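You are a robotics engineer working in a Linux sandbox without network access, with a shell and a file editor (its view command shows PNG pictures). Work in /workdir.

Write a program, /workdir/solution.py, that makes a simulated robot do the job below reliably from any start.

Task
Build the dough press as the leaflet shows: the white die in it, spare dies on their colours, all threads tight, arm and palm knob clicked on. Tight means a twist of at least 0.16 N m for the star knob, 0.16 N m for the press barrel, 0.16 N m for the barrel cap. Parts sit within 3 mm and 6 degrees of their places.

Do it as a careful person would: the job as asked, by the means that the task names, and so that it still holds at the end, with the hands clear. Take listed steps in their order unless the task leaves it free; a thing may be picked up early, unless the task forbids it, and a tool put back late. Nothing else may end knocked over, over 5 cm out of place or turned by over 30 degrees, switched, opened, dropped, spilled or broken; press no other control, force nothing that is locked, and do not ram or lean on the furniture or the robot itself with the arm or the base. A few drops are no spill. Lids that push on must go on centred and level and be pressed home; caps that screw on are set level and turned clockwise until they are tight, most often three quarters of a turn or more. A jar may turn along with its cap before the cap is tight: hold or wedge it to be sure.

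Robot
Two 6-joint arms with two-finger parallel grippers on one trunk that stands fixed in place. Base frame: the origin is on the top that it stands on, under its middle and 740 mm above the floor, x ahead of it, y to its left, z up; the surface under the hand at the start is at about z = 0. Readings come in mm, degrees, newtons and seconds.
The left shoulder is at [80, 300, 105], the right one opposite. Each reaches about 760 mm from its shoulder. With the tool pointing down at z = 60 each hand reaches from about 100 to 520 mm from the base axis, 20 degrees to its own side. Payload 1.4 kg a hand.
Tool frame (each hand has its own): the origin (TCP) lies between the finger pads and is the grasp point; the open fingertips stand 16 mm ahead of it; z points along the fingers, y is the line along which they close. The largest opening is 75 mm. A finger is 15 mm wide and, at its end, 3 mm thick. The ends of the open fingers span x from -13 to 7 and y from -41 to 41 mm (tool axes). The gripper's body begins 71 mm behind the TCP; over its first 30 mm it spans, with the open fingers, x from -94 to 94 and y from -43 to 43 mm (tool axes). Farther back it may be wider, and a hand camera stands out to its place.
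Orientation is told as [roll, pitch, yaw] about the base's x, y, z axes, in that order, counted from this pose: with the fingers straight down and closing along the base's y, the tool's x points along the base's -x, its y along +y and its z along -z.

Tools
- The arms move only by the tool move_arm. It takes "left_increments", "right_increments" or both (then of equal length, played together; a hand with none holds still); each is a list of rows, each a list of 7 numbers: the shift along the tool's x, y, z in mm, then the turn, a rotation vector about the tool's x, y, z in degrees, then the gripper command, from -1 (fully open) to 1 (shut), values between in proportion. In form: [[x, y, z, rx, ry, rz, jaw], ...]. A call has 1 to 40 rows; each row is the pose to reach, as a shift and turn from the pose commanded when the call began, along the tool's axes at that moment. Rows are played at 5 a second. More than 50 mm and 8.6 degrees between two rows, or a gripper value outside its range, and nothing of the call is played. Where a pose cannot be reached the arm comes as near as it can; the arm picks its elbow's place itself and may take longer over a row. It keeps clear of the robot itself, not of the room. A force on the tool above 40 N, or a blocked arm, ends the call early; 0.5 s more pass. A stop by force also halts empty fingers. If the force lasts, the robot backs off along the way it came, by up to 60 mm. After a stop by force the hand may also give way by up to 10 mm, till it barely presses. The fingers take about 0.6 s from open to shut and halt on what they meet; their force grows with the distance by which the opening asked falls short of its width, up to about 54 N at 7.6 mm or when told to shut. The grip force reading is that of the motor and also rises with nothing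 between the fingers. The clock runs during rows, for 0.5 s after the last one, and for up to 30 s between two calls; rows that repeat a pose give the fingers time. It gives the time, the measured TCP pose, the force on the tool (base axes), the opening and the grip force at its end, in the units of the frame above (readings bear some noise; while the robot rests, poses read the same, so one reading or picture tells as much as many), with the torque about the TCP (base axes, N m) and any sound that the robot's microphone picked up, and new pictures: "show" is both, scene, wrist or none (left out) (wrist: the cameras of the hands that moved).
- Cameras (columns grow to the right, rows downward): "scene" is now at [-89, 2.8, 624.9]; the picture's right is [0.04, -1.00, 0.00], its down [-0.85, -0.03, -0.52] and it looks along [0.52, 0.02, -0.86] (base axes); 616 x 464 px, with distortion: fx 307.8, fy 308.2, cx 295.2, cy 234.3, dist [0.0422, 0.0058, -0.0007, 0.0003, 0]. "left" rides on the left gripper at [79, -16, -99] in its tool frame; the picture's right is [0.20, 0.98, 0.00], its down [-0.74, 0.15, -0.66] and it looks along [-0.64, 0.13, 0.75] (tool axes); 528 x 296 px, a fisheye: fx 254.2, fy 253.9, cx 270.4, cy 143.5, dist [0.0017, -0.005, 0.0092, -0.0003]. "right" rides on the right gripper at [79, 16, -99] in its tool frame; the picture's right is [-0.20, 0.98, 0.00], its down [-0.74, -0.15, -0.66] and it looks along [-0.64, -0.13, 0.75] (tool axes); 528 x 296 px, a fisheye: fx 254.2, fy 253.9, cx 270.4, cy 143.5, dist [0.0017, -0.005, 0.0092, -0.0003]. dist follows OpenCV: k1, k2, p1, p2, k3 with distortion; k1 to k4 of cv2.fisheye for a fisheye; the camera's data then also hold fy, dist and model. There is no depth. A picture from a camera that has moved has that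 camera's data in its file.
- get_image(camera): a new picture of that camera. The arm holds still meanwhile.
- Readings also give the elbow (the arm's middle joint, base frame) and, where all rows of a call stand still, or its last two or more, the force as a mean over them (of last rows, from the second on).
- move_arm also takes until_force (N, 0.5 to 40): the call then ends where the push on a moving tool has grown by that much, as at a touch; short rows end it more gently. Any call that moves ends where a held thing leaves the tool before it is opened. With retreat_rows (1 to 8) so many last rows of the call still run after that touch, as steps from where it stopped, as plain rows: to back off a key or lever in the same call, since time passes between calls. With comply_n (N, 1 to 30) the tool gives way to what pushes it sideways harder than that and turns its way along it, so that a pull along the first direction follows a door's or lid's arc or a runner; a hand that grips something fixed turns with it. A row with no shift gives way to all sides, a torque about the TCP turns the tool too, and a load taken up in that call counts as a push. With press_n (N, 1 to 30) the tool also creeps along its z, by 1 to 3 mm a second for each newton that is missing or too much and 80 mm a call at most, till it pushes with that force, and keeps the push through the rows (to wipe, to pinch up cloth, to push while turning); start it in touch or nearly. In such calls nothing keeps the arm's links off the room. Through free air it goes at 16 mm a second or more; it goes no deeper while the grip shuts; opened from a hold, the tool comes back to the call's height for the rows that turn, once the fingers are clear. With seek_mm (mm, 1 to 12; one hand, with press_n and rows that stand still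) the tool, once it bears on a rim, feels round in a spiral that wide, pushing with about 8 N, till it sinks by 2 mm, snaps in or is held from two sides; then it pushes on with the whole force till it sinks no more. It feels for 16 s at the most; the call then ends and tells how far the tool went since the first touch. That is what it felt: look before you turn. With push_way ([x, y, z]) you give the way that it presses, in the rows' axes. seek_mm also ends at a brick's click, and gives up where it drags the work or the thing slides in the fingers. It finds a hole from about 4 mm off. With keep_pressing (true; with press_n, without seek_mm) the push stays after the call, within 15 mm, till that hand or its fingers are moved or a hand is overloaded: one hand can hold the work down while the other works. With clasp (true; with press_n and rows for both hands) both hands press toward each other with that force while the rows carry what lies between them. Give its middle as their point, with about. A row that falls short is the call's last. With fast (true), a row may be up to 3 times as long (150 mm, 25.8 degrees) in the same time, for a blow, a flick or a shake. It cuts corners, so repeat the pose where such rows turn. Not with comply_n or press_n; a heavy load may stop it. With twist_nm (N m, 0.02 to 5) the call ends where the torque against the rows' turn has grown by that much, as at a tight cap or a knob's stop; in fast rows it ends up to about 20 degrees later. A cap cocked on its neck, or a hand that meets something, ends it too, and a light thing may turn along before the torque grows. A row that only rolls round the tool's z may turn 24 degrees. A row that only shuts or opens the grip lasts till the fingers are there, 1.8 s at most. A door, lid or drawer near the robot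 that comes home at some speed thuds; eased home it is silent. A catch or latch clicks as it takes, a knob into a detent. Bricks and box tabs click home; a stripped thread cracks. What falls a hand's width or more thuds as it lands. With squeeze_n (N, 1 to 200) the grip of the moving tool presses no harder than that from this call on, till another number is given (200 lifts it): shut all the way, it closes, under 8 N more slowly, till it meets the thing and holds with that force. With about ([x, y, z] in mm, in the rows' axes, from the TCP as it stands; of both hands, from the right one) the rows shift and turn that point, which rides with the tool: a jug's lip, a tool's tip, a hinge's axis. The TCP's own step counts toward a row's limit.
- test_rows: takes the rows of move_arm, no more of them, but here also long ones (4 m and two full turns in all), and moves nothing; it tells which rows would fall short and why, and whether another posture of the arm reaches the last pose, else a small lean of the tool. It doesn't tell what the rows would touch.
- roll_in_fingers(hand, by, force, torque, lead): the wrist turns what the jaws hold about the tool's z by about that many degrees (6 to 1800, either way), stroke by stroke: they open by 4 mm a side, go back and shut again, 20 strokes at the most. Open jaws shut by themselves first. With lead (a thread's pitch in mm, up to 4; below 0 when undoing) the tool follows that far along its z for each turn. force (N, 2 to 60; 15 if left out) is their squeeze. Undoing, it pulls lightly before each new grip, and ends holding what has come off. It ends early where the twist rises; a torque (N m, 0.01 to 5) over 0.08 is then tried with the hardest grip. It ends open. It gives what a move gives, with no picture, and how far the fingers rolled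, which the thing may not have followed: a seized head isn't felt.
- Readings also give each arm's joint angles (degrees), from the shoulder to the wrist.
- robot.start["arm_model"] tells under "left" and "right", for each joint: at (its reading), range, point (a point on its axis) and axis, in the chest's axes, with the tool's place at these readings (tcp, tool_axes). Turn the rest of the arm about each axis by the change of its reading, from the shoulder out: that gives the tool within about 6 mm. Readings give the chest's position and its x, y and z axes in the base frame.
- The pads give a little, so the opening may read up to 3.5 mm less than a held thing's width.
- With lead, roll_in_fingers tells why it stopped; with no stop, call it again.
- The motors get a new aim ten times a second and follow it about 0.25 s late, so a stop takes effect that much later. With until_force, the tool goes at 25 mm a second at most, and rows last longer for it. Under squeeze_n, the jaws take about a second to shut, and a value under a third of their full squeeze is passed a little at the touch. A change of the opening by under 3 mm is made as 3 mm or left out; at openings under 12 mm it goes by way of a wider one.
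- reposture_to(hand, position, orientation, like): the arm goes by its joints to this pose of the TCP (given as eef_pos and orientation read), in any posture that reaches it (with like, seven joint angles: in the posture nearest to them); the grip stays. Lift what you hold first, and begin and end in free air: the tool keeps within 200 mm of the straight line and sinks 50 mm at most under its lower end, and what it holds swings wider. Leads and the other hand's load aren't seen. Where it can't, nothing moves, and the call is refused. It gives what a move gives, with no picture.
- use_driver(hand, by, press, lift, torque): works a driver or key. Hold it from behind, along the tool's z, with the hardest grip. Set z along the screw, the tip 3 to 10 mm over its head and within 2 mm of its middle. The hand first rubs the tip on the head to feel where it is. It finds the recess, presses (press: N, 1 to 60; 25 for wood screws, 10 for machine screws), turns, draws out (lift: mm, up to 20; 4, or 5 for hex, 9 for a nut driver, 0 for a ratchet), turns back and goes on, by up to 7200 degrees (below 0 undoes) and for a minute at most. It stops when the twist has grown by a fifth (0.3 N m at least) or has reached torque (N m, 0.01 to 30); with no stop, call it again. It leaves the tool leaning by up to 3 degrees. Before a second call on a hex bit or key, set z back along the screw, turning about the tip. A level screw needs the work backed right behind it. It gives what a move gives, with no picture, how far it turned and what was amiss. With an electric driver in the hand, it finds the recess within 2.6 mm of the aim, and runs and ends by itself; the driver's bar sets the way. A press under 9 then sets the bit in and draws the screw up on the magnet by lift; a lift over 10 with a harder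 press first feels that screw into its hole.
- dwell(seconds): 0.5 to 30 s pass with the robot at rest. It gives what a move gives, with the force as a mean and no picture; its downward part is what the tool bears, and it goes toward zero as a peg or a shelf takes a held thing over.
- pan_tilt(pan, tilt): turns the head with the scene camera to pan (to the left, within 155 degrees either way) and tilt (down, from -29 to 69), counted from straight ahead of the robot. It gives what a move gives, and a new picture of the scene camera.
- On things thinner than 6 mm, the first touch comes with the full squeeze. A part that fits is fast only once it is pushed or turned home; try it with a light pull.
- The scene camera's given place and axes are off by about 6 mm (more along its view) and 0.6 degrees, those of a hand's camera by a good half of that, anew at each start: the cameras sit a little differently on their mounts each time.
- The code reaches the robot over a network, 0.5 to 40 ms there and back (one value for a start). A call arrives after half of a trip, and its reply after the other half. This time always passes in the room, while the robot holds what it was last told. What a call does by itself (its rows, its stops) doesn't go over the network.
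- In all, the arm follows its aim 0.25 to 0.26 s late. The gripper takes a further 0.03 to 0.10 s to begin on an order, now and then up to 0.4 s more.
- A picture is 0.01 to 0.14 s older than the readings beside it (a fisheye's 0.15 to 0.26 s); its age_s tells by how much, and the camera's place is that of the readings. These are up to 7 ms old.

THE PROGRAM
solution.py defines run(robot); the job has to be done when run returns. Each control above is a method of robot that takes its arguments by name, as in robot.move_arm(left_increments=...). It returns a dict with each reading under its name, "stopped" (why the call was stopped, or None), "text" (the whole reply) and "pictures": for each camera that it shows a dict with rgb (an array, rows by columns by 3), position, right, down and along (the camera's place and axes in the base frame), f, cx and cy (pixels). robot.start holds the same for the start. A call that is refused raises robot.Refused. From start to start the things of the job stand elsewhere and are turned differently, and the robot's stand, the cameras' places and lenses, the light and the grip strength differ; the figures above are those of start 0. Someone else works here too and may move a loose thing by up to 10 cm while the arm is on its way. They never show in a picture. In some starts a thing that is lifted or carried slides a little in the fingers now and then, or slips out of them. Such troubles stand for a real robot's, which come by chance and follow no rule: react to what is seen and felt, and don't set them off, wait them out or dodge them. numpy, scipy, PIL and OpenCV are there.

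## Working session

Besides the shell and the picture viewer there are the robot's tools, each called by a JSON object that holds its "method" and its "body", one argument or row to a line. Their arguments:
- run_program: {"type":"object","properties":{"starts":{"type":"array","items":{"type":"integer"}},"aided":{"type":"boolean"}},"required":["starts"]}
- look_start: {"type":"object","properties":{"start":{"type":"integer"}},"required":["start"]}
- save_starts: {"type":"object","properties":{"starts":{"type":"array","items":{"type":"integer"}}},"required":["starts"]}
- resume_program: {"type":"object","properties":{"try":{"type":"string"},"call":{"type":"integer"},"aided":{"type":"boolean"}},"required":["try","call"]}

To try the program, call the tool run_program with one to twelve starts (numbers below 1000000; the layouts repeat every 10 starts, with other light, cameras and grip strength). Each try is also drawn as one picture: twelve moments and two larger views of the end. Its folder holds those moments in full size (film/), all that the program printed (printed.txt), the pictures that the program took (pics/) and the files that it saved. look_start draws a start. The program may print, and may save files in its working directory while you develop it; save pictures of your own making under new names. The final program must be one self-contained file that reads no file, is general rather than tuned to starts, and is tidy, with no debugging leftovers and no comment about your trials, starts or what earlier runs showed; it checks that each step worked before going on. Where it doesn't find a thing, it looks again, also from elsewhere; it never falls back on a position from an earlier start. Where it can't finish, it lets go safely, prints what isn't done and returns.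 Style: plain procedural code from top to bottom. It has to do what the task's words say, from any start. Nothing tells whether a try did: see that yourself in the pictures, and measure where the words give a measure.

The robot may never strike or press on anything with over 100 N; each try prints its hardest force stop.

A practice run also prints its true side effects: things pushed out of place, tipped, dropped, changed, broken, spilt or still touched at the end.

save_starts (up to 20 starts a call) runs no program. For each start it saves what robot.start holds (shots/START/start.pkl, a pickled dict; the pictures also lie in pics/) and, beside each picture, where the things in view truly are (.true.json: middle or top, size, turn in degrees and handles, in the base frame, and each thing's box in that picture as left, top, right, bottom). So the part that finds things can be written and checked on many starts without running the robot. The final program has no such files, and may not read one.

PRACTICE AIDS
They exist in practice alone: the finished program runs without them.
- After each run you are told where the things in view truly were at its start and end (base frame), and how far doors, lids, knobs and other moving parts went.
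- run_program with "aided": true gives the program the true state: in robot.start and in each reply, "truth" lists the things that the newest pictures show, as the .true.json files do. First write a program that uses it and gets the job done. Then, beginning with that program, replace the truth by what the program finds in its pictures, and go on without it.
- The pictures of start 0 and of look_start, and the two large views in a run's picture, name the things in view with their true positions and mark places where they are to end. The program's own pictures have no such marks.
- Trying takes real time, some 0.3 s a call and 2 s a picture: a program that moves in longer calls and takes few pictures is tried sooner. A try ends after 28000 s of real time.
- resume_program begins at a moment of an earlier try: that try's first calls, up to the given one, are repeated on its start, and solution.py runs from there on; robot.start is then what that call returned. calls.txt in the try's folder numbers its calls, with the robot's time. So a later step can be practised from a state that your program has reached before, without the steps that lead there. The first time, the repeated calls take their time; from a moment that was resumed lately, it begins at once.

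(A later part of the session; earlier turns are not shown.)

```bash
cd /workdir; ls; wc -l src/*.py; cat /tmp/reg1.txt | tail -50
```

```text
dev
pics
runs
shots
solution.py
src
start0
truth_tab.py
   131 src/10_geometry.py
   160 src/20_shapes.py
   171 src/30_vision.py
   171 src/40_belief.py
   111 src/45_look.py
   306 src/47_find.py
   115 src/50_room.py
   147 src/55_motion.py
   196 src/60_plan.py
   144 src/65_seek.py
   291 src/70_handle.py
   138 src/80_run.py
  2081 total
== 400 [502] TROUBLE ('barrel cap',) found no clear way for the left arm|the dough press is built|[634] real 95 s, sim 861 s, cpu 95 s|{}|
== 401 the dough press is built|[628] real 127 s, sim 863 s, cpu 94 s|{}|
== 402 [534] TROUBLE ('barrel cap',) missed the barrel cap|the dough press is built|[654] real 108 s, sim 865 s, cpu 99 s|{}|
== 403 the dough press is built|[606] real 122 s, sim 846 s, cpu 110 s|{}|
== 404 the dough press is built|[583] real 106 s, sim 769 s, cpu 93 s|{}|
== 405 the dough press is built|[593] real 103 s, sim 799 s, cpu 94 s|{}|
== 406 the dough press is built|[634] real 111 s, sim 841 s, cpu 102 s|{}|
== 407 [528] TROUBLE ('barrel cap',) found no clear way for the left arm|[531] TROUBLE ('left',) found no clear way for the left arm|the dough press is built|[665] real 129 s, sim 833 s, cpu 119 s|{}|
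== 408 the dough press is built|[612] real 121 s, sim 833 s, cpu 115 s|{}|
== 409 the dough press is built|[610] real 116 s, sim 873 s, cpu 114 s|{}|
== 410 the dough press is built|[615] real 103 s, sim 824 s, cpu 103 s|{}|
== 411 the dough press is built|[623] real 107 s, sim 860 s, cpu 106 s|{}|
== 412 [297] TROUBLE ('star knob',) missed the star knob|[306] TROUBLE ('star knob',) cannot take hold of the star knob again|the dough press is built|[665] real 106 s, sim 869 s, cpu 98 s|{}|
== 413 the dough press is built|[619] real 116 s, sim 845 s, cpu 108 s|{}|
== 414 the dough press is built|[661] real 113 s, sim 879 s, cpu 109 s|{}|
== 415 the dough press is built|[618] real 93 s, sim 835 s, cpu 93 s|{}|
== 416 the dough press is built|[621] real 99 s, sim 825 s, cpu 99 s|{}|
== 417 [538] TROUBLE ('barrel cap',) missed the barrel cap|the dough press is built|[639] real 100 s, sim 882 s, cpu 97 s|{}|
== 418 the dough press is built|[593] real 94 s, sim 825 s, cpu 89 s|{}|
== 419 the dough press is built|[598] real 88 s, sim 830 s, cpu 85 s|{}|
== 420 the dough press is built|[586] real 96 s, sim 817 s, cpu 95 s|{}|
== 421 [358] TROUBLE ('barrel',) found no clear way for the left arm|[365] TROUBLE ('barrel',) found no clear way for the left arm|[372] TROUBLE ('barrel',) found no clear way for the left arm|[407] TROUBLE ('barrel',) found no clear way for the left arm|[559] TROUBLE ('barrel cap',) missed the barrel cap|the dough press is built|[660] real 133 s, sim 870 s, cpu 132 s|{}|
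== 422 the dough press is built|[632] real 90 s, sim 853 s, cpu 89 s|{}|
== 423 the dough press is built|[626] real 89 s, sim 832 s, cpu 89 s|{}|
== 424 the dough press is built|[603] real 88 s, sim 838 s, cpu 88 s|{}|
== 425 the dough press is built|[618] real 78 s, sim 861 s, cpu 78 s|{}|
== 426 [573] TROUBLE ('barrel cap',) missed the barrel cap|the dough press is built|[676] real 81 s, sim 941 s, cpu 81 s|{}|
== 427 [371] TROUBLE ('barrel',) found no clear way for the left arm|[618] TROUBLE ('left',) found no clear way for the left arm|the dough press is built|[619] real 105 s, sim 834 s, cpu 105 s|{}|
== 428 [596] TROUBLE ('barrel cap',) missed the barrel cap|the dough press is built|[700] real 90 s, sim 902 s, cpu 90 s|{}|
```

```bash
cd /workdir; cat src/80_run.py
```

```text
# ---------------------------------------------------------------- the job

def engaged(name):
    """Whether a part is past the last rim on its way, and only has to be made fast."""
    parent, _, rims, fastening = STEPS[name]
    return fastening != 'laid' and JOB['things'][name]['on'] == parent and norm(offset(name)[:2]) < 3 and offset(name)[2] < rims[-1][0] - 1


def take_hold_again(name):
    """Grips a part on its seat; returns the hand and the part's turn."""
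    costs = {hand: seating_costs(hand, name, column(name, 'pose')) + (2 * column(name, 'cost') + column(name, 'seating'))[:, None]
             for hand in SIDE}
    hand = min(SIDE, key=lambda hand: costs[hand].min())
    style, k = np.unravel_index(costs[hand].argmin(), costs[hand].shape)
    heading = turns_of(name, 10)[k]
    JOB['things'][name]['pose'] = STEPS[name][1] @ turn('z', heading) @ shift(z=offset(name)[2])
    if costs[hand].min() >= BARRED or not grasp(name, hand, GRIPS[name][style]):
        raise RuntimeError('cannot take hold of the %s again' % name)
    return hand, heading


def seated(name):
    """Whether a part is within the tolerances. It cannot sink into its seat, so what seems to lie lower counts less."""
    T, allowed = inv(seat_of(name)) @ where(name), 2.4 + 0.3 * JOB['tries']
    return max(norm(T[:2, 3]), T[2, 3], -T[2, 3] / 2, lean(T) / 1.4 + min(T[2, 3], 0)) < allowed


def check_seat(name, hand):
    """Makes sure that a part that was let go sits in its place; in doubt it is looked at from elsewhere."""
    parent, seat = STEPS[name][:2]
    if not study(name, hand) or not seated(name):
        doubt(name, spread(1, 2))
        watch(hand, middle_of(name), [name, parent], other_hand(hand) + ' camera')
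        if not study(name, hand, 'scene'):
            JOB['fallen'].add(name)
            find_anew([name], look('scene'))
            raise RuntimeError('the %s is not seen in its place' % name)
    if not seated(name):
        raise RuntimeError('the %s is not in its place' % name)
    T = inv(seat_of(name)) @ where(name)
    believe(name, seat @ turn('z', angle(T[1, 0], T[0, 0])), spread(0.4, (0.4, 0.4, 0.7)), parent)


def surround(name):
    """Brings both cameras to a part that may lie in its seat after all; returns the hand that looks from above."""
    parent, seat = STEPS[name][:2]
    believe(name, seat, spread(2, 3), parent)
    hand = 'left' if middle_of(name)[1] > 0 else 'right'
    if not watch(hand, middle_of(name), [name, parent]):
        raise RuntimeError('cannot get a view of the %s' % name)
    watch(other_hand(hand), middle_of(name), [name, parent], hand + ' camera')
    return hand


def fit_part(name):
    parent, _, rims, fastening = STEPS[name]
    near_seat = JOB['things'][name]['on'] == parent and norm(offset(name)) < 6
    if fastening == 'laid' and near_seat and JOB['tries'] % 2:
        hand = surround(name)
    elif engaged(name):
        hand, heading = take_hold_again(name)
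        FASTEN[fastening](name, hand, heading)
    else:
        hand = bring(name)
        heading = line_up(name, hand)
        for rim, sink in rims:
            feel_in(name, hand, heading, rim, sink)
        FASTEN[fastening](name, hand, heading)
    check_seat(name, hand)
    JOB['done'].append(name)


def withdraw(hand):
    """Gets a hand clear of the work: a held part goes straight up, empty fingers open and go straight back."""
    load = load_of(hand)
    if abs(posture(hand) - PARKED).max() < 8:
        return
    relax(hand)
    if load:
        over = offset(load[0])
        draw_back(hand, shift(z=max(10, hover(load[0]) - over[2]) if norm(over[:2]) < 15 else 10) @ where(hand), 2)
    else:
        set_jaws(hand, min(75, JOB['reading'][hand + '_opening'] + 18))
        if room(hand, posture(hand), JOB[hand]['opening']) < 20:
            draw_back(hand, where(hand) @ shift(z=-45), 2)
    park(hand)


def attempt(action, *arguments):
    """Carries out an action; tells whether it went well."""
    try:
        action(*arguments)
    except (RuntimeError, ValueError, LookupError, JOB['robot'].Refused) as trouble:
        print('trouble:', trouble)
        return False
    return True


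def persist(action, *arguments):
    """Tries an action several times, with the hands withdrawn and the table looked over in between."""
    for tries in range(6):
        JOB['tries'] = tries
        if attempt(action, *arguments):
            JOB['tries'] = 0
            return True
        for hand in 2 * sorted(SIDE, key=lambda hand: bool(load_of(hand))):
            attempt(withdraw, hand)
            forget_bends(hand, 0.07)
        attempt(survey)
        for hand in SIDE:
            if load_of(hand) and tries > 1:
                attempt(put_aside, hand)
            if not load_of(hand) and tries in (2, 4):
                forget_bends(hand, 0.4)
                attempt(calibrate, hand)
    return False


def run(robot):
    JOB.update(robot=robot, reading=robot.start)
    start_belief()
    for hand in SIDE:
        spot(hand, take_in(hand, robot.start['pictures'][hand]))
    picture = take_in('scene', robot.start['pictures']['scene'])
    for names in (FIXTURES[:1], FIXTURES):
        scan(picture, names)
    going = persist(survey) and all(persist(calibrate, hand) for hand in ('right', 'left'))
    for _ in range(len(STEPS) + 5):
        attempt(review, look('scene'))
        to_do = [name for name in STEPS if name not in JOB['done']]
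        if not going or not to_do:
            break
        going = persist(fit_part, to_do[0])
    for hand in SIDE:
        if load_of(hand):
            attempt(put_aside, hand)
        attempt(park, hand)
    print('not done: ' + ', '.join(to_do) if to_do else 'the dough press is built')
```

```bash
cd /workdir; cat src/45_look.py src/55_motion.py
```

```text
# ---------------------------------------------------------------- looking

def arm_shade(hand, count):
    """The first so many balls that cover an arm."""
    centres, radii = arm_balls(hand, posture(hand), 0)
    return centres[:count], radii[:count]


def take_in(camera, picture):
    if camera in SIDE:
        fade_wobble(camera)
    else:
        JOB['things']['head']['pose'] = given_pose(picture)
    centres, radii = map(np.concatenate, zip(*(arm_shade(hand, LINKS if hand == camera else BULK) for hand in SIDE)))
    return {**prepare(picture), 'camera': camera + ' camera', 'arms': (apply(inv(where(camera + ' camera')), centres), radii)}


def look(camera):
    return take_in(camera, act('get_image', camera=camera)['pictures'][camera])


def match(name, picture, leeway):
    """Fits a thing's shape to a picture near where it is believed to be."""
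    T, _, cov = relative(name, picture['camera'])
    others = covers(where(picture['camera']), [name], -0.3 if loose(name) else 8)
    return fit(picture, form_of(name), T, 2 * cov + leeway + spread(0.7, 0.5), others)


def spot(name, picture, leeways=(0,), least=0.5):
    """Corrects the belief by a picture, allowing in turn for these movements of the thing.

    Tells whether the thing is seen there; None if it is out of sight.
    """
    for leeway in leeways:
        found = match(name, picture, leeway)
        if not found or found['amount'] < 15:
            return None
        if found['match'] < least or found['strain'] > 20:
            least = np.clip(found['match'] + 0.12, least, least + 0.12)
        elif found['strain'] < 10 or leeway is leeways[-1]:
            doubt(name, leeway)
            learn_fit(name, picture['camera'], found)
            return True
    return False


def agreement(name, picture):
    """How well a picture shows a thing just where it is believed to be."""
    T = relative(name, picture['camera'])[0]
    found = refine(picture, SHAPES[name], T, T, spread(0.15, 0.15), covers(where(picture['camera']), [name], 8))
    return found['match'] if found and found['amount'] >= 15 else 0.5


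def follow(name, pictures):
    """Corrects the belief about a part and tells whether it is seen.

    It is taken to have slid, a little or far, only if the pictures that show it agree clearly better with that.
    """
    slide, outcomes = SLID, []
    if holder_of(name):
        carry = adjoint(inv(JOB['things'][name]['pose']) @ shift(z=8))
        slide = carry @ spread((3, 0.3, 3), (2, 5, 2)) @ carry.T
    before = {key: JOB[key] for key in ('cov', 'things', *SIDE)}
    for size, price in ((0, 0), (1, 0.13), (2.2, 0.35)):
        if not outcomes or max(outcome[0] for outcome in outcomes) < 0.85 * len(pictures) - price:
            JOB.update(copy.deepcopy(before))
            doubt(name, size ** 2 * slide)
            seen = [spot(name, picture) for picture in pictures]
            pictures = [picture for picture, sight in zip(pictures, seen) if size or sight is not None]
            merit = sum(agreement(name, picture) for picture in pictures) - price - 0.15 * size * (False in seen)
            outcomes.append((merit, any(seen), {key: JOB[key] for key in before}))
    _, seen, belief = max(outcomes, key=lambda outcome: outcome[0])
    JOB.update(belief)
    return seen


def watch(hand, point, subjects, beside=None, near=190, others=None):
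    """Brings a hand's camera to where it sees a point between its fingers: from above, or across another camera's view.

    It leaves room for these postures of the other arm, and tells whether it found such a place. The white die is seen
    from a little above, as it does not stand out against the walls.
    """
    turns, slants, rolls, ranges = (a.ravel() for a in np.meshgrid(
        np.arange(0, 360, 12), (25, 40, 55, 70, 84), (-120, -80, -40, 0, 40, 80, 120), near * np.array([1, 1.25, 1.6, 2.1])))
    mount = JOB['things'][hand + ' camera']['pose']
    poses = (shift(*point) @ turn('z', turns) @ turn('y', -slants) @ DOWN @ turn('z', rolls) @ shift(z=-ranges)
             @ turn('x', 7 * SIDE[hand]) @ turn('y', 28) @ shift(*-mount[:3, 3]))
    q = joints_for(hand, poses)
    able = slack(hand, q) > 3
    if not able.any():
        return False
    q, eyes, ranges = q[able], poses[able] @ mount, ranges[able]
    sights, gaps = unit(point - eyes[:, :3, 3]), room(hand, q, 75, others=others)
    wanted = 36 + 6 * np.sqrt(np.diag(JOB['cov'])[JOB[hand]['rows']][:6].max())
    costs = ranges / 50 + (q[:, 0] / 90) ** 4 + (q[:, 5] / 90) ** 2 + (np.maximum(wanted - gaps, 0) / 8) ** 2 + whim(len(q)) / 2
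    marks = point + ring(24, 0)[::6, :3]
    costs += 12 * shaded(eyes[:, None, :3, 3], marks, *arm_shade(other_hand(hand), None)).mean(1)
    if beside:
        costs += 5 * (sights @ unit(point - where(beside)[:3, 3])) ** 2
        costs += 25 * (sights[:, 2] + 0.42) ** 2 if 'white die' in subjects else 2 * sights[:, 2] ** 2
    else:
        costs += 8 * (1 + sights[:, 2]) ** 2
    best = [i for i in np.argsort(costs) if gaps[i] > 20][:25]
    if not best:
        return False
    hidden = [1 - unhidden(apply(inv(eye), marks), covers(eye, [*subjects, *SIDE], 12)).mean() for eye in eyes[best]]
    JOB[hand]['opening'] = 75.0
    travel(hand, q[best[np.argmin(costs[best] + 12 * np.array(hidden))]], 3)
    return True


# ---------------------------------------------------------------- moving the arms
# The joints are springs with friction: a command leads its joint by the friction's share, and by that of a wanted force.

LAG = np.array([0.4, 0.8, 0.95, 0.72, 0.72, 0.62])
STIFFNESS = np.radians([80, 80, 80, 10, 10, 10])
WEIGHTS = {'barrel': 2.3, 'barrel cap': 1.3, 'plunger': 0.8, 'press arm': 1.2, 'drip cup': 0.8}


def act(control, **arguments):
    """Calls a control of the robot and takes in its readings and sounds."""
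    reply = getattr(JOB['robot'], control)(**arguments)
    JOB['snapped'] |= bool(re.search('heard:.*(snap|click)', reply.get('text', '')))
    if 'left_eef_pos' in reply:
        JOB['reading'] = reply
        for hand in SIDE:
            JOB[hand]['motors'] = inverse(hand, read_pose(hand))
    return reply


def anchor(hand):
    """Where the commanded pose is in doubt, commands the pose that the tool has."""
    arm, reading = JOB[hand], JOB['reading']
    if arm['adrift']:
        arm['command'] = arm['motors']
        act('reposture_to', hand=hand, position=reading[hand + '_eef_pos'], orientation=reading[hand + '_orientation'])
        arm['adrift'] = False


def play(hand, commands, **options):
    """Plays joint commands as rows; raises if they were cut short or the hand lost its load. A stop halts both arms."""
    arm = JOB[hand]
    for k in range(0, len(commands), 40):
        poses = forward(hand, [arm['command'], *commands[k:k + 40]])
        steps = untwist(inv(poses[:-1]) @ poses[1:])
        fast = bool(norm(steps[:, :3], axis=1).max() > 48 or norm(steps[:, 3:], axis=1).max() > 8)
        rows = np.c_[untwist(inv(poses[0]) @ poses[1:]), np.full(len(steps), 1 - arm['opening'] / 37.5)]
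        reply = act('move_arm', **{hand + '_increments': rows.tolist()}, fast=fast, **options)
        arm['command'] = commands[k:k + 40][-1]
        halted = reply['stopped'] or 'out of reach' in reply['text'] and 'a pose was out of reach'
        for each in SIDE if reply['stopped'] else [hand] * bool(halted):
            JOB[each].update(command=JOB[each]['motors'], push=np.zeros(6), adrift=True)
        load = load_of(hand)
        if load and reply[hand + '_opening'] < arm['held width'] - 5:
            note_fall(load[0])
            raise RuntimeError('the %s slipped out of the fingers' % load[0])
        if halted and 'torque grew' in halted:
            break
        if halted:
            raise RuntimeError('the %s arm stopped: %s' % (hand, halted))
    return reply


def lead_for(hand, q, force):
    """The lead by which the joints bear the load's weight and push the load, or else the fingertips, with a force."""
    load = load_of(hand)
    at = apply(forward(hand, q) @ load[1], SHAPES[load[0]]['middle'][None])[0] if load else forward(hand, q)[:3, 3]
    force = np.add(force, (0, 0, WEIGHTS.get(load[0], 0.2) if load else 0))
    return joint_twists(hand, q)[0].T @ np.r_[force, np.radians(np.cross(at, force))] * 0.0573 / STIFFNESS


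def steer(hand, way, rest=2, force=(0, 0, 0), **options):
    """Follows true joint angles, one for each row, with a lead against friction and for a force."""
    anchor(hand)
    arm = JOB[hand]
    bend, before = posture(hand) - arm['motors'], arm['motors']
    lead = arm['sag'] + np.clip(arm['command'] - before - arm['push'] - arm['sag'], -2 * LAG, 2 * LAG)
    here, heading, commands = before, np.zeros(6), []
    for q in np.array(way) - bend:
        moving = abs(q - here) > 0.05
        heading = np.where(moving, np.sign(q - here), heading)
        lead = np.where(moving & (heading * (lead - arm['sag']) < 0.6 * LAG), arm['sag'] + 0.9 * heading * LAG, lead)
        here = np.where(moving, q, here)
        commands.append(here + lead)
    push = lead_for(hand, way[-1], force)
    commands = commands + np.linspace(arm['push'], push, len(commands) + 1)[1:]
    arm['push'] = push
    reply = play(hand, [*commands] + [commands[-1]] * rest, **options)
    if rest > 1 and not np.any(force):
        surprise = np.clip(arm['command'] - arm['motors'] - push - heading * LAG - arm['sag'], -0.7, 0.7)
        arm['sag'] = np.clip(arm['sag'] + 0.45 * surprise * (heading * (arm['motors'] - before) > 0.5), -1.2, 1.2)
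    return reply


def paced(hand, way, mm):
    """Cuts a way into rows of at most so many mm, easing in and out."""
    poses = forward(hand, way)
    steps = untwist(inv(poses[:-1]) @ poses[1:])
    lengths = np.max([norm(steps[:, :3], axis=1), 3 * norm(steps[:, 3:], axis=1), 4 * abs(np.diff(way, axis=0)[:, :5]).max(1)], 0)
    marks = np.r_[0, np.cumsum(lengths + 1e-6)]
    count = int(marks[-1] / mm + 0.6) + 1 + (marks[-1] > mm)
    ramp = np.arange(1, count + 1)
    pace = np.minimum(1, np.minimum(ramp / 2, ramp[::-1] / 2.5))
    return np.stack([np.interp(np.cumsum(pace) / pace.sum() * marks[-1], marks, joint) for joint in np.transpose(way)], 1)


def travel(hand, goal, rest=2):
    steer(hand, paced(hand, find_way(hand, goal), 46 if load_of(hand) else 56), rest)


def line_to(hand, T):
    """The joint angles along the straight line from the tool to a pose."""
    start = where(hand)
    return joints_for(hand, start @ twist(np.linspace(0, 1, 12)[:, None] * untwist(inv(start) @ T)))


def glide(hand, T, mm=12, **options):
    way = line_to(hand, T)
    if slack(hand, way[-1]) < -6:
        raise RuntimeError('a pose is beyond the %s arm' % hand)
    return steer(hand, paced(hand, way, mm), **options)


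def draw_back(hand, T, rest):
    """Moves the tool straight towards a pose, as far as the joints allow."""
    way = line_to(hand, T)
    steer(hand, paced(hand, way[:max(2, np.cumprod(slack(hand, way) > -5).sum())], 12), rest)


def settle(hand, T, across, upright):
    """Corrects the tool's place, twice at most, till it is within these tolerances."""
    for _ in range(2):
        if norm((where(hand) - T)[:3, 3] / (across, across, upright)) < 1:
            break
        glide(hand, T, rest=1)


def relax(hand):
    """Lets the arm stop pushing."""
    anchor(hand)
    arm = JOB[hand]
    rows = 1 + int(abs(arm['push']).sum() / 7)
    arm['push'] = lead_for(hand, posture(hand), 0)
    play(hand, np.linspace(arm['command'], arm['motors'] + arm['sag'] + arm['push'], rows + 1)[1:])


def set_jaws(hand, opening, squeeze=200):
    anchor(hand)
    JOB[hand]['opening'] = float(opening)
    return play(hand, [JOB[hand]['command']], squeeze_n=squeeze)[hand + '_opening']


def park(hand):
    if abs(posture(hand) - PARKED).max() > 8:
        travel(hand, PARKED, 0)
        JOB[hand]['adrift'] = True
```

```bash
cd /workdir; cat src/50_room.py src/70_handle.py
```

```text
# ---------------------------------------------------------------- room for the arms

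LINK_BALLS = {1: [(0, 0, z, 42) for z in (0, 55, 110, 165, 215, 264)],
              2: [(-60, 0, z, 40) for z in (30, 85, 140, 195, 245)] + [(-42, 0, 0, 48)],
              3: [(0, 0, 37, 40), (0, 0, 74, 40), (-38, 0, 40, 34), (-60, 0, 72, 42)]}
HAND_BALLS = [(-44, 0, -135, 36), (-44, 0, -105, 36), (-78, 0, -100, 20)]
HAND_BALLS += [(x, y, -82, 20) for x in (-78, -44, -10) for y in (-27, 0, 27)]
CAMERA_BALLS = [(79, -16, -101, 21), (45, -12, -116, 13), (15, -6, -130, 13)]
TIP = 17.0
FINGER_BALLS = [(4.7, 1.4, TIP - 2, 2), (-4.3, 1.4, TIP - 2, 2), (4, 2.2, 3, 3), (-11, 2, 3, 3), (3, 3.2, -10, 4.5),
                (-21, 2.5, -10, 4.5), (0, 7, -28, 8), (-17, 7, -28, 8), (-34, 6, -28, 8), (-5, 14, -54, 16), (-30, 14, -54, 16),
                (-55, 11, -50, 14), (-79, 13, -62, 17)]
POLE = [drum(50, 0, 50), drum(36, 0, 105, -12), hull([(x - z * 0.267, y, z) for x, y in corners(24, 24) for z in (0, 700)])]
PLATES = {hand: [prism(corners(36, 100, 60, 300 * s), 0, 6)] for hand, s in SIDE.items()}
BASES = {hand: [drum(42, 0, 105, 60, 300 * s)] for hand, s in SIDE.items()}
TRUNK = {'solids': sum([*BASES.values(), *PLATES.values()], POLE), 'middle': np.zeros(3), 'size': 1000}
SHUNNED = [drum(48, 0, 80)] + [hull([(x, y, z) for x, y in corners(30, 115, 60, 300 * s) for z in (0, 35)]
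                                    + [*ring(56, 88, 60, 300 * s)[::10, :3]]) for s in SIDE.values()]
LINKS = sum(map(len, LINK_BALLS.values()))
BULK = LINKS + len(HAND_BALLS) + len(CAMERA_BALLS)
FAR = 60.0
PARKED = np.array([0, -35, 95, 15, 90, 0.0])


def other_hand(hand):
    return 'left' if hand == 'right' else 'right'


def arm_balls(hand, q, opening, load=None):
    """Balls that cover an arm: their centres and radii. Those of the links come first, those of fingers and load last."""
    frames = link_frames(hand, inverse(hand, where(hand + ' foot') @ forward(hand, q)))
    fingers = np.array(FINGER_BALLS) + (0, opening / 2, 0, 0)
    tool = [HAND_BALLS, np.array(CAMERA_BALLS) * (1, SIDE[hand], 1, 1), fingers, fingers * (1, -1, 1, 1)]
    if load:
        points = edge_points(SHAPES[load[0]], shift(300, 0, 300))
        points = apply(load[1], points[::max(1, len(points) // 40)])
        tool.append(np.c_[points, np.zeros(len(points))])
    groups = {k: np.array(balls, float) for k, balls in {**LINK_BALLS, 6: np.vstack(tool)}.items()}
    return (np.concatenate([apply(frames[k], balls[:, :3]) for k, balls in groups.items()], -2),
            np.concatenate([balls[:, 3] for balls in groups.values()]))


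def load_of(hand):
    return next(((name, JOB['things'][name]['pose']) for name in known_things() if JOB['things'][name]['on'] == hand), None)


def room(hand, q, opening, load=None, skip=(), finger_worth=1.0, others=None):
    """The least gap between an arm at these true joint angles and all else; gaps at fingertips and load may count for more.

    The other arm counts, with a margin, in the given postures or else in its present one. The zones round the robot's
    feet, which it may refuse to enter, count as a narrow gap.
    """
    centres, radii = arm_balls(hand, q, opening, load)
    other = other_hand(hand)
    gaps = np.minimum(centres[..., 2], distance(POLE + PLATES[hand] + PLATES[other] + BASES[other], centres))
    gaps[..., 2:] = np.minimum(gaps[..., 2:], (JOB['walls'] - centres[..., 2:, :2]).min(-1))
    own = norm(centres[..., LINKS:, None, :] - centres[..., None, :4, :], axis=-1).min(-1) - radii[0]
    wary = np.maximum(np.minimum(own - 10, distance(SHUNNED, centres[..., LINKS:, :])), radii[LINKS:] + 1)
    gaps[..., LINKS:] = np.min([gaps[..., LINKS:], own, wary, distance(BASES[hand], centres[..., LINKS:, :])], 0)
    for name in known_things():
        if name not in skip and JOB['things'][name]['on'] != hand:
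            form, T = SHAPES[name], where(name)
            near = norm(centres - apply(T, form['middle'][None]), axis=-1) < form['size'] + radii + FAR
            gaps[near] = np.minimum(gaps[near], distance(form['solids'], apply(inv(T), centres[near])))
    theirs, sizes = arm_balls(other, others or [posture(other)], JOB[other]['opening'])
    margins = np.where(np.arange(len(sizes)) < 4, 22, 32)
    for centre, radius in zip(theirs[:, sizes > 7].reshape(-1, 3), np.tile((sizes + margins)[sizes > 7], len(theirs))):
        if abs(centre[1] - np.clip(centre[1], centres[..., 1].min(), centres[..., 1].max())) < 170:
            gaps = np.minimum(gaps, norm(centres - centre, axis=-1) - radius)
    gaps = gaps - radii
    gaps[..., radii < 9] *= finger_worth
    return np.minimum(gaps[..., 1:].min(-1), FAR)


def joints_for(hand, T):
    """The true joint angles that put the tool at a pose."""
    return inverse(hand, inv(where(hand + ' foot')) @ T @ inv(JOB['things'][hand]['pose']))


def slack(hand, q):
    """How far, in degrees, the motors are from their limits and the wrist from the first axis."""
    motors = q - (posture(hand) - JOB[hand]['motors'])
    pitches = np.radians(np.cumsum(motors[..., 1:4], -1))
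    out = SHOULDER + (np.sin(pitches) * (UPPER_ARM, FOREARM, WRIST)).sum(-1) - FOREARM_RISE * np.cos(pitches[..., 1])
    return np.minimum(np.minimum(motors - LOWEST, HIGHEST - motors).min(-1), (out - 105) / 3)


def find_way(hand, goal):
    """A smooth way in joint space that keeps clear of things, bent at random till it does."""
    start, load = posture(hand), load_of(hand)
    opening = JOB['reading'][hand + '_opening'] if load else JOB[hand]['opening']
    along = np.linspace(0, 1, int(np.clip(abs(goal - start).max() / 2.5, 8, 36)))[:, None]
    straight = start + along * (goal - start)
    bows = np.sin(np.pi * along * (1, 2, 3)) / (1, 2, 3)
    ends = room(hand, straight[[0, -1]], opening, load)
    strayed = np.minimum(along, 1 - along)[:, 0] * len(along) * 4
    wanted = np.minimum(32, np.where(along[:, 0] < 0.5, ends[0], ends[1]) + strayed)
    least = min(0, *slack(hand, straight[[0, -1]]))
    random = np.random.default_rng(len(along) + int(JOB['reading']['time']))
    best = np.zeros((3, 6))
    for k, scatter in enumerate((0, 6, 12, 20, 10, 5, 3) + (30, 15, 8, 4) * 4):
        tries = best + scatter * random.normal(size=(70 if k else 1, 3, 6)) * random.uniform(0.2, 1, (70 if k else 1, 1, 1))
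        tries[0] = best
        ways = straight + bows @ tries
        gaps = room(hand, ways, opening, load)
        lack = np.maximum(wanted - gaps, 0) + 8 * np.maximum(least - slack(hand, ways), 0)
        costs = (lack ** 2).mean(1) + 0.2 * lack.max(1) ** 2 + 0.25 * norm(np.diff(ways, axis=1), axis=2).sum(1)
        i = costs.argmin()
        best = tries[i]
        fair = (gaps[i] >= np.minimum(wanted - 3, 10)).all() and slack(hand, ways[i]).min() > least - 2
        if lack[i].max() < 4 and k in (0, 4, 5) or fair and k >= 6:
            return ways[i]
    raise RuntimeError('found no clear way for the %s arm' % hand)


# ---------------------------------------------------------------- taking and leaving parts

def hand_over(name, to, cov):
    """From now on the thing goes with another."""
    T, _, known = relative(name, to)
    believe(name, T, known + cov, to)


def aim(name, pose):
    """The tool pose that brings a held part to a pose."""
    return pose @ inv(JOB['things'][name]['pose'])


def grasp(name, hand, grip):
    """Closes a hand on a part, unless a look from near shows that this grip will not do; tells whether it did."""
    park(other_hand(hand))
    JOB[hand]['opening'] = 75.0
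    doubt(name, spread(1.5, 1))
    ready = backed_off(name, grip['pose'])
    leeway = about_middle(name, where(name), 2 * LEVEL) if lean(where(name)) > 45 else spread(5, 7)
    for share in (1, 0.3, 0.1):
        travel(hand, joints_for(hand, where(name) @ ready), 3)
        picture = look(hand)
        if not spot(name, picture, (0, share * leeway), 0.4 if name == 'palm knob' else 0.5):
            dismiss(name)
            scan(picture, [name])
            return False
        if loose(name) and handling_costs(hand, name, where(name)[None], grip['pose'], 30)[0] >= BARRED:
            return False
        if norm((where(name) @ ready - where(hand))[:3, 3]) < 9:
            break
    if napkin_gap(middle_of(name)) < 70:
        risk = cloth_risk(name, where(name) @ grip['pose'])
        chart_napkin(picture)
        if cloth_risk(name, where(name) @ grip['pose']) > max(risk + 2, 7):
            return False
    JOB[hand]['opening'] = wide(name)
    glide(hand, where(name) @ ready @ shift(z=12), rest=1)
    for short in (4.5, 0):
        glide(hand, where(name) @ grip['pose'] @ shift(z=-short))
    settle(hand, where(name) @ grip['pose'], 1.8, 1.4)
    width = set_jaws(hand, 0)
    if not -5 < width - grip['width'] < 3:
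        doubt(name, SLID)
        raise RuntimeError('missed the %s' % name)
    JOB[hand].update({'held width': width, 'grip': grip['pose'], 'taken at': [where(name)] * loose(name)})
    JOB['fallen'].discard(name)
    JOB['not at'].pop(name, None)
    off = untwist(relative(name, hand)[0] @ grip['pose']) * (1, 0, 1, 0, 1, 0)
    carry = adjoint(grip['pose'] @ shift(z=grip['depth']))
    believe(name, twist(off) @ inv(grip['pose']), carry @ spread((1.5, 0.3, 1.5), (0.6, 2.5, 1.5)) @ carry.T, hand)
    return True


def let_go(name, hand, on, cov):
    grip = inv(JOB['things'][name]['pose'])
    hand_over(name, on, cov)
    JOB['last'][name] = middle_of(name)[:2]
    set_jaws(hand, wide(name))
    draw_back(hand, where(name) @ backed_off(name, grip), 3)


def study(name, hand, *more):
    """Looks at a part and at what it is to go on, with both hands' cameras and any more; tells whether the part is seen."""
    doubt(name, spread(0.3, 0.3))
    pictures, press_seen = [look(camera) for camera in (hand, other_hand(hand), *more)], []
    for picture in pictures:
        press_seen.append(spot('stand', picture, (0, NUDGED)))
        press_seen += [spot(other, picture) for other in ('press arm', 'barrel', 'plunger') if other in JOB['done']]
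    if False in press_seen and True not in press_seen and not spot('stand', look('scene'), (0, NUDGED)):
        raise RuntimeError('the stand is not where it was')
    return follow(name, pictures)


def offset(name):
    """A part's place over its seat."""
    return (inv(seat_of(name)) @ where(name))[:3, 3]


def note_fall(name):
    """A part that left the fingers over its seat has dropped on to that; elsewhere it has to be looked for."""
    parent, seat, rims, fastening = STEPS[name]
    if norm(offset(name)[:2]) > 6:
        JOB['fallen'].add(name)
        lose(name)
    else:
        height = 0 if fastening == 'laid' else min(offset(name)[2], rims[-1][0] - 2)
        believe(name, seat @ shift(z=height), spread((2, 2, 5), 4), parent)


def set_down(name, hand, place):
    park(other_hand(hand))
    grip = inv(JOB['things'][name]['pose'])
    places = place @ turn('z', turns_of(name, 10))
    place = places[handling_costs(hand, name, places, grip, 30).argmin()]
    travel(hand, joints_for(hand, aim(name, shift(z=25) @ place)), 3)
    follow(name, [look(hand)])
    glide(hand, aim(name, shift(z=5) @ place), rest=0)
    glide(hand, aim(name, shift(z=-2.5) @ place), 3)
    landed = shift(*(where(name) - place)[:2, 3]) @ place
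    let_go(name, hand, None, spread(1, 1))
    believe(name, landed, about_middle(name, landed, LEVEL))


def over_seat(name, heading, height, aside=(0, 0, 0)):
    return aim(name, shift(*aside) @ seat_of(name) @ turn('z', heading) @ shift(z=height))


RASTER = [(0, 0), (0, 0)] + [(out, across * (-1) ** k) for k, (out, across) in enumerate(
    [(0, 1.5), (0, 1.5), (0.7, 1.5), (0.7, 2), (-0.7, 2), (-0.7, 2), (-1.4, 2), (-1.4, 2.5), (0, 2.5), (1.4, 2.5), (1.4, 2.5),
     (2.1, 2.5), (2.1, 3), (0.7, 3), (-0.7, 3), (-2.1, 3), (-2.1, 3), (-2.8, 3), (0, 3), (2.8, 3)])]


def feel_in(name, hand, heading, rim, sink):
    """Lowers the part past a rim; if it bears on it, slides it lightly to and fro till it sinks.

    A die needs only to be centred: the fingertips may bear on the rim, and it drops in when it is let go.
    """
    if offset(name)[2] > rim + 4:
        glide(hand, over_seat(name, heading, rim + 3), 8, rest=3)
        study(name, hand)
    outward, die = unit((seat_of(name) - shift(60, 300 * SIDE[hand]))[:3, 3] * (1, 1, 0)), SHAPES[name] is DIE
    for k, (out, across) in enumerate(RASTER):
        if k == 0 or die and k % 4 == 0:
            settle(hand, over_seat(name, heading, rim + 2), 0.6, 1.5)
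            glide(hand, over_seat(name, heading, rim - 4.5), 2, rest=3, force=(0, 0, -0.3))
            drag = 0.8
        else:
            aside = out * outward + across * np.cross([0, 0, 1], outward)
            way = unit((seat_of(name)[:3, 3] + aside - where(name)[:3, 3]) * (1, 1, 0))
            glide(hand, over_seat(name, heading, offset(name)[2] - 2, aside), 2, rest=3, force=drag * way - (0, 0, 1))
            drag = np.clip(drag + 0.15 * (seat_of(name)[:3, 3] + aside - where(name)[:3, 3]) @ way, 0, 3)
        study(name, hand)
        sunk, astray = offset(name)[2] < rim - sink, norm(offset(name)[:2])
        if sunk and astray > 6:
            break
        if sunk or die and k > 2 and astray < 1:
            return
    raise RuntimeError('the %s does not go in' % name)


def press(hand, force, rest=2):
    return glide(hand, shift(z=-0.5 * np.sign(force)) @ where(hand), rest=rest, force=(0, 0, -force))


def holder_of(name):
    return JOB['things'][name]['on'] if JOB['things'][name]['on'] in SIDE else None


def bring(name):
    """Takes a part, by way of the table if need be, into a hand that can seat it."""
    folds = 0
    for _ in range(10):
        if holder_of(name):
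            return holder_of(name)
        seek(name)
        doubtful = fallen(name) or name in JOB['not at'] or lean(where(name)) > 5 or napkin_gap(middle_of(name)) < 70
        covered = doubtful and look_closely(name)
        hand, grip, place = plan(name)
        if folds < 3 and (covered or cloth_risk(name, where(name) @ grip['pose']) > 7):
            folds += 1
            fold_napkin(middle_of(name)[:2])
            continue
        if grasp(name, hand, grip):
            draw_back(hand, shift(z=30) @ where(hand), 0)
            if place is not None:
                set_down(name, hand, place)
    raise RuntimeError('could not get a good grip on the %s' % name)


def observe(name, hand, height):
    """Has the other hand watch a part's seat; tells whether the part is seen."""
    lowered = shift(z=-offset(name)[2]) @ where(hand)
    postures = list(joints_for(hand, np.array([where(hand), lowered, lowered @ shift(z=-40)])))
    placed = watch(other_hand(hand), seat_of(name)[:3, 3] + (0, 0, height), [name, STEPS[name][0]], hand + ' camera', others=postures)
    return study(name, hand) if placed else study(name, hand, 'scene')


def line_up(name, hand):
    """Brings the held part over its seat; returns the turn in which it is to go on."""
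    costs = seating_costs(hand, name, inv(JOB['things'][name]['pose'])[None])[0]
    if costs.min() >= BARRED:
        put_aside(hand)
        raise RuntimeError('the %s cannot be seated with this grip' % name)
    heading = turns_of(name, 10)[np.argmin(costs + whim(len(costs)))]
    JOB['snapped'] = False
    travel(hand, joints_for(hand, over_seat(name, heading, hover(name))), 3)
    observe(name, hand, np.mean(STEPS[name][2], 0)[0])
    return heading


def put_aside(hand):
    """Sets down what a hand holds, at a free place or else where it was taken."""
    name, held = load_of(hand)
    for places in (free_places(name) + free_places(name, True), JOB[hand]['taken at']):
        costs = [handling_costs(hand, name, place @ turn('z', turns_of(name, 10)), inv(held), 30).min() + lean(place) / 3
                 for place in places]
        if places and min(costs) < BARRED:
            return set_down(name, hand, places[np.argmin(costs)])
    raise RuntimeError('found no place for the %s' % name)


def lay_in(name, hand, heading):
    glide(hand, over_seat(name, heading, -1.5), 8)
    let_go(name, hand, STEPS[name][0], spread(1.5, 1.5))


def click_on(name, hand, heading):
    """Presses ever harder till the part is heard to snap on."""
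    glide(hand, over_seat(name, heading, max(0, offset(name)[2] - 5)), 3, rest=0)
    for force in (5, 10, 16, 22, 28, 34):
        press(hand, force)
        if JOB['snapped']:
            break
    relax(hand)
    let_go(name, hand, STEPS[name][0], spread(1.5, 1.5))
    doubt('stand', NUDGED / 4)
    if not JOB['snapped']:
        raise RuntimeError('the %s does not click on' % name)
    print('the %s clicked on' % name)


PITCHES = {'star knob': 1.25, 'barrel': 2.0, 'barrel cap': 2.0}
FIRM = 0.5


def swing(name, hand, grip, headings, heights, pace=56, **options):
    """Turns the tool about the seat's axis, from one heading and height to another."""
    poses = seat_of(name) @ turn('z', np.linspace(*headings, 30)) @ shift(z=np.linspace(*heights, 30)) @ grip
    return steer(hand, paced(hand, joints_for(hand, poses), pace), **options)


def stroke_ends(name, hand, grip, heading):
    """The headings between which the hand can turn the part, with a little left over for tightening it."""
    ends = []
    for way in (1, -1):
        headings = heading + way * np.arange(0, 220, 5.0)
        poses = seat_of(name) @ turn('z', headings) @ shift(z=[[0], [8]]) @ grip
        costs = strain_of(hand, poses[..., None, :, :], wide(name), name).max(0)
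        ends.append(headings[max(0, np.cumprod(costs < 15).sum() - 1)])
    return ends[0], ends[1] + 5


def screw_on(name, hand, heading):
    """Turns the part in strokes till the twist rises, and then makes sure that it is tight."""
    parent, seat = STEPS[name][:2]
    press(hand, 2)
    press(hand, 4, 3)
    study(name, hand)
    park(other_hand(hand))
    grip, height = inv(JOB['things'][name]['pose']), offset(name)[2]
    believe(name, seat @ shift(z=height), spread((0.4, 0.4, 2), 0.7), parent)
    first, last = stroke_ends(name, hand, JOB[hand]['grip'], heading)
    start, torque, droop, to_go = heading, 0, 0, 2.2 * 360 * max(height, 4) / PITCHES[name]
    for stroke in itertools.count():
        if set_jaws(hand, 0, 22) < JOB[hand]['held width'] - 6:
            raise RuntimeError('missed the %s' % name)
        droop = np.clip(droop + 0.6 * (height - (inv(seat_of(name)) @ where(hand) @ inv(grip))[2, 3]), -2, 7)
        lower = max(0, height - PITCHES[name] * (start - last) / 360)
        reply = swing(name, hand, grip, (start, last), (height, lower), 22, rest=1, force=(0, 0, -(stroke < 2)), twist_nm=0.3)
        held = inv(seat_of(name)) @ where(hand) @ inv(grip)
        end = last + (angle(held[1, 0], held[0, 0]) - last + 90) % 360 - 90
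        height, to_go = np.interp(end, (last, start), (lower, height)), to_go - max(start - end, 40)
        if reply['stopped'] or reply[hand + '_wrist_torque'][2] > 0.25:
            set_jaws(hand, 0)
            for _ in range(6):
                reply = swing(name, hand, grip, (end, end - 1.5), (height, height))
                end, torque = end - 1.5, reply[hand + '_wrist_torque'][2]
                if torque > FIRM:
                    break
            relax(hand)
        set_jaws(hand, wide(name))
        if torque > FIRM or to_go < 0:
            break
        start, grip = first, JOB[hand]['grip']
        swing(name, hand, grip, (end, start), (height, height + droop))
        settle(hand, seat_of(name) @ turn('z', start) @ shift(z=height + droop) @ grip, 2, 1.5)
        relax(hand)
    swing(name, hand, grip, (end, heading), (height, height), rest=0)
    draw_back(hand, seat_of(name) @ turn('z', heading) @ shift(z=height) @ backed_off(name, grip), 3)
    JOB['things'][name]['pose'] = seat @ shift(z=height)
    doubt('stand', NUDGED / 4)
    if torque < FIRM:
        raise RuntimeError('the %s does not get tight' % name)
    print('the %s is tight: %.2f N m at the wrist' % (name, torque))
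    observe(name, hand, SHAPES[name]['middle'][2] / 2)


FASTEN = {'laid': lay_in, 'clicked': click_on, 'screwed': screw_on}
```

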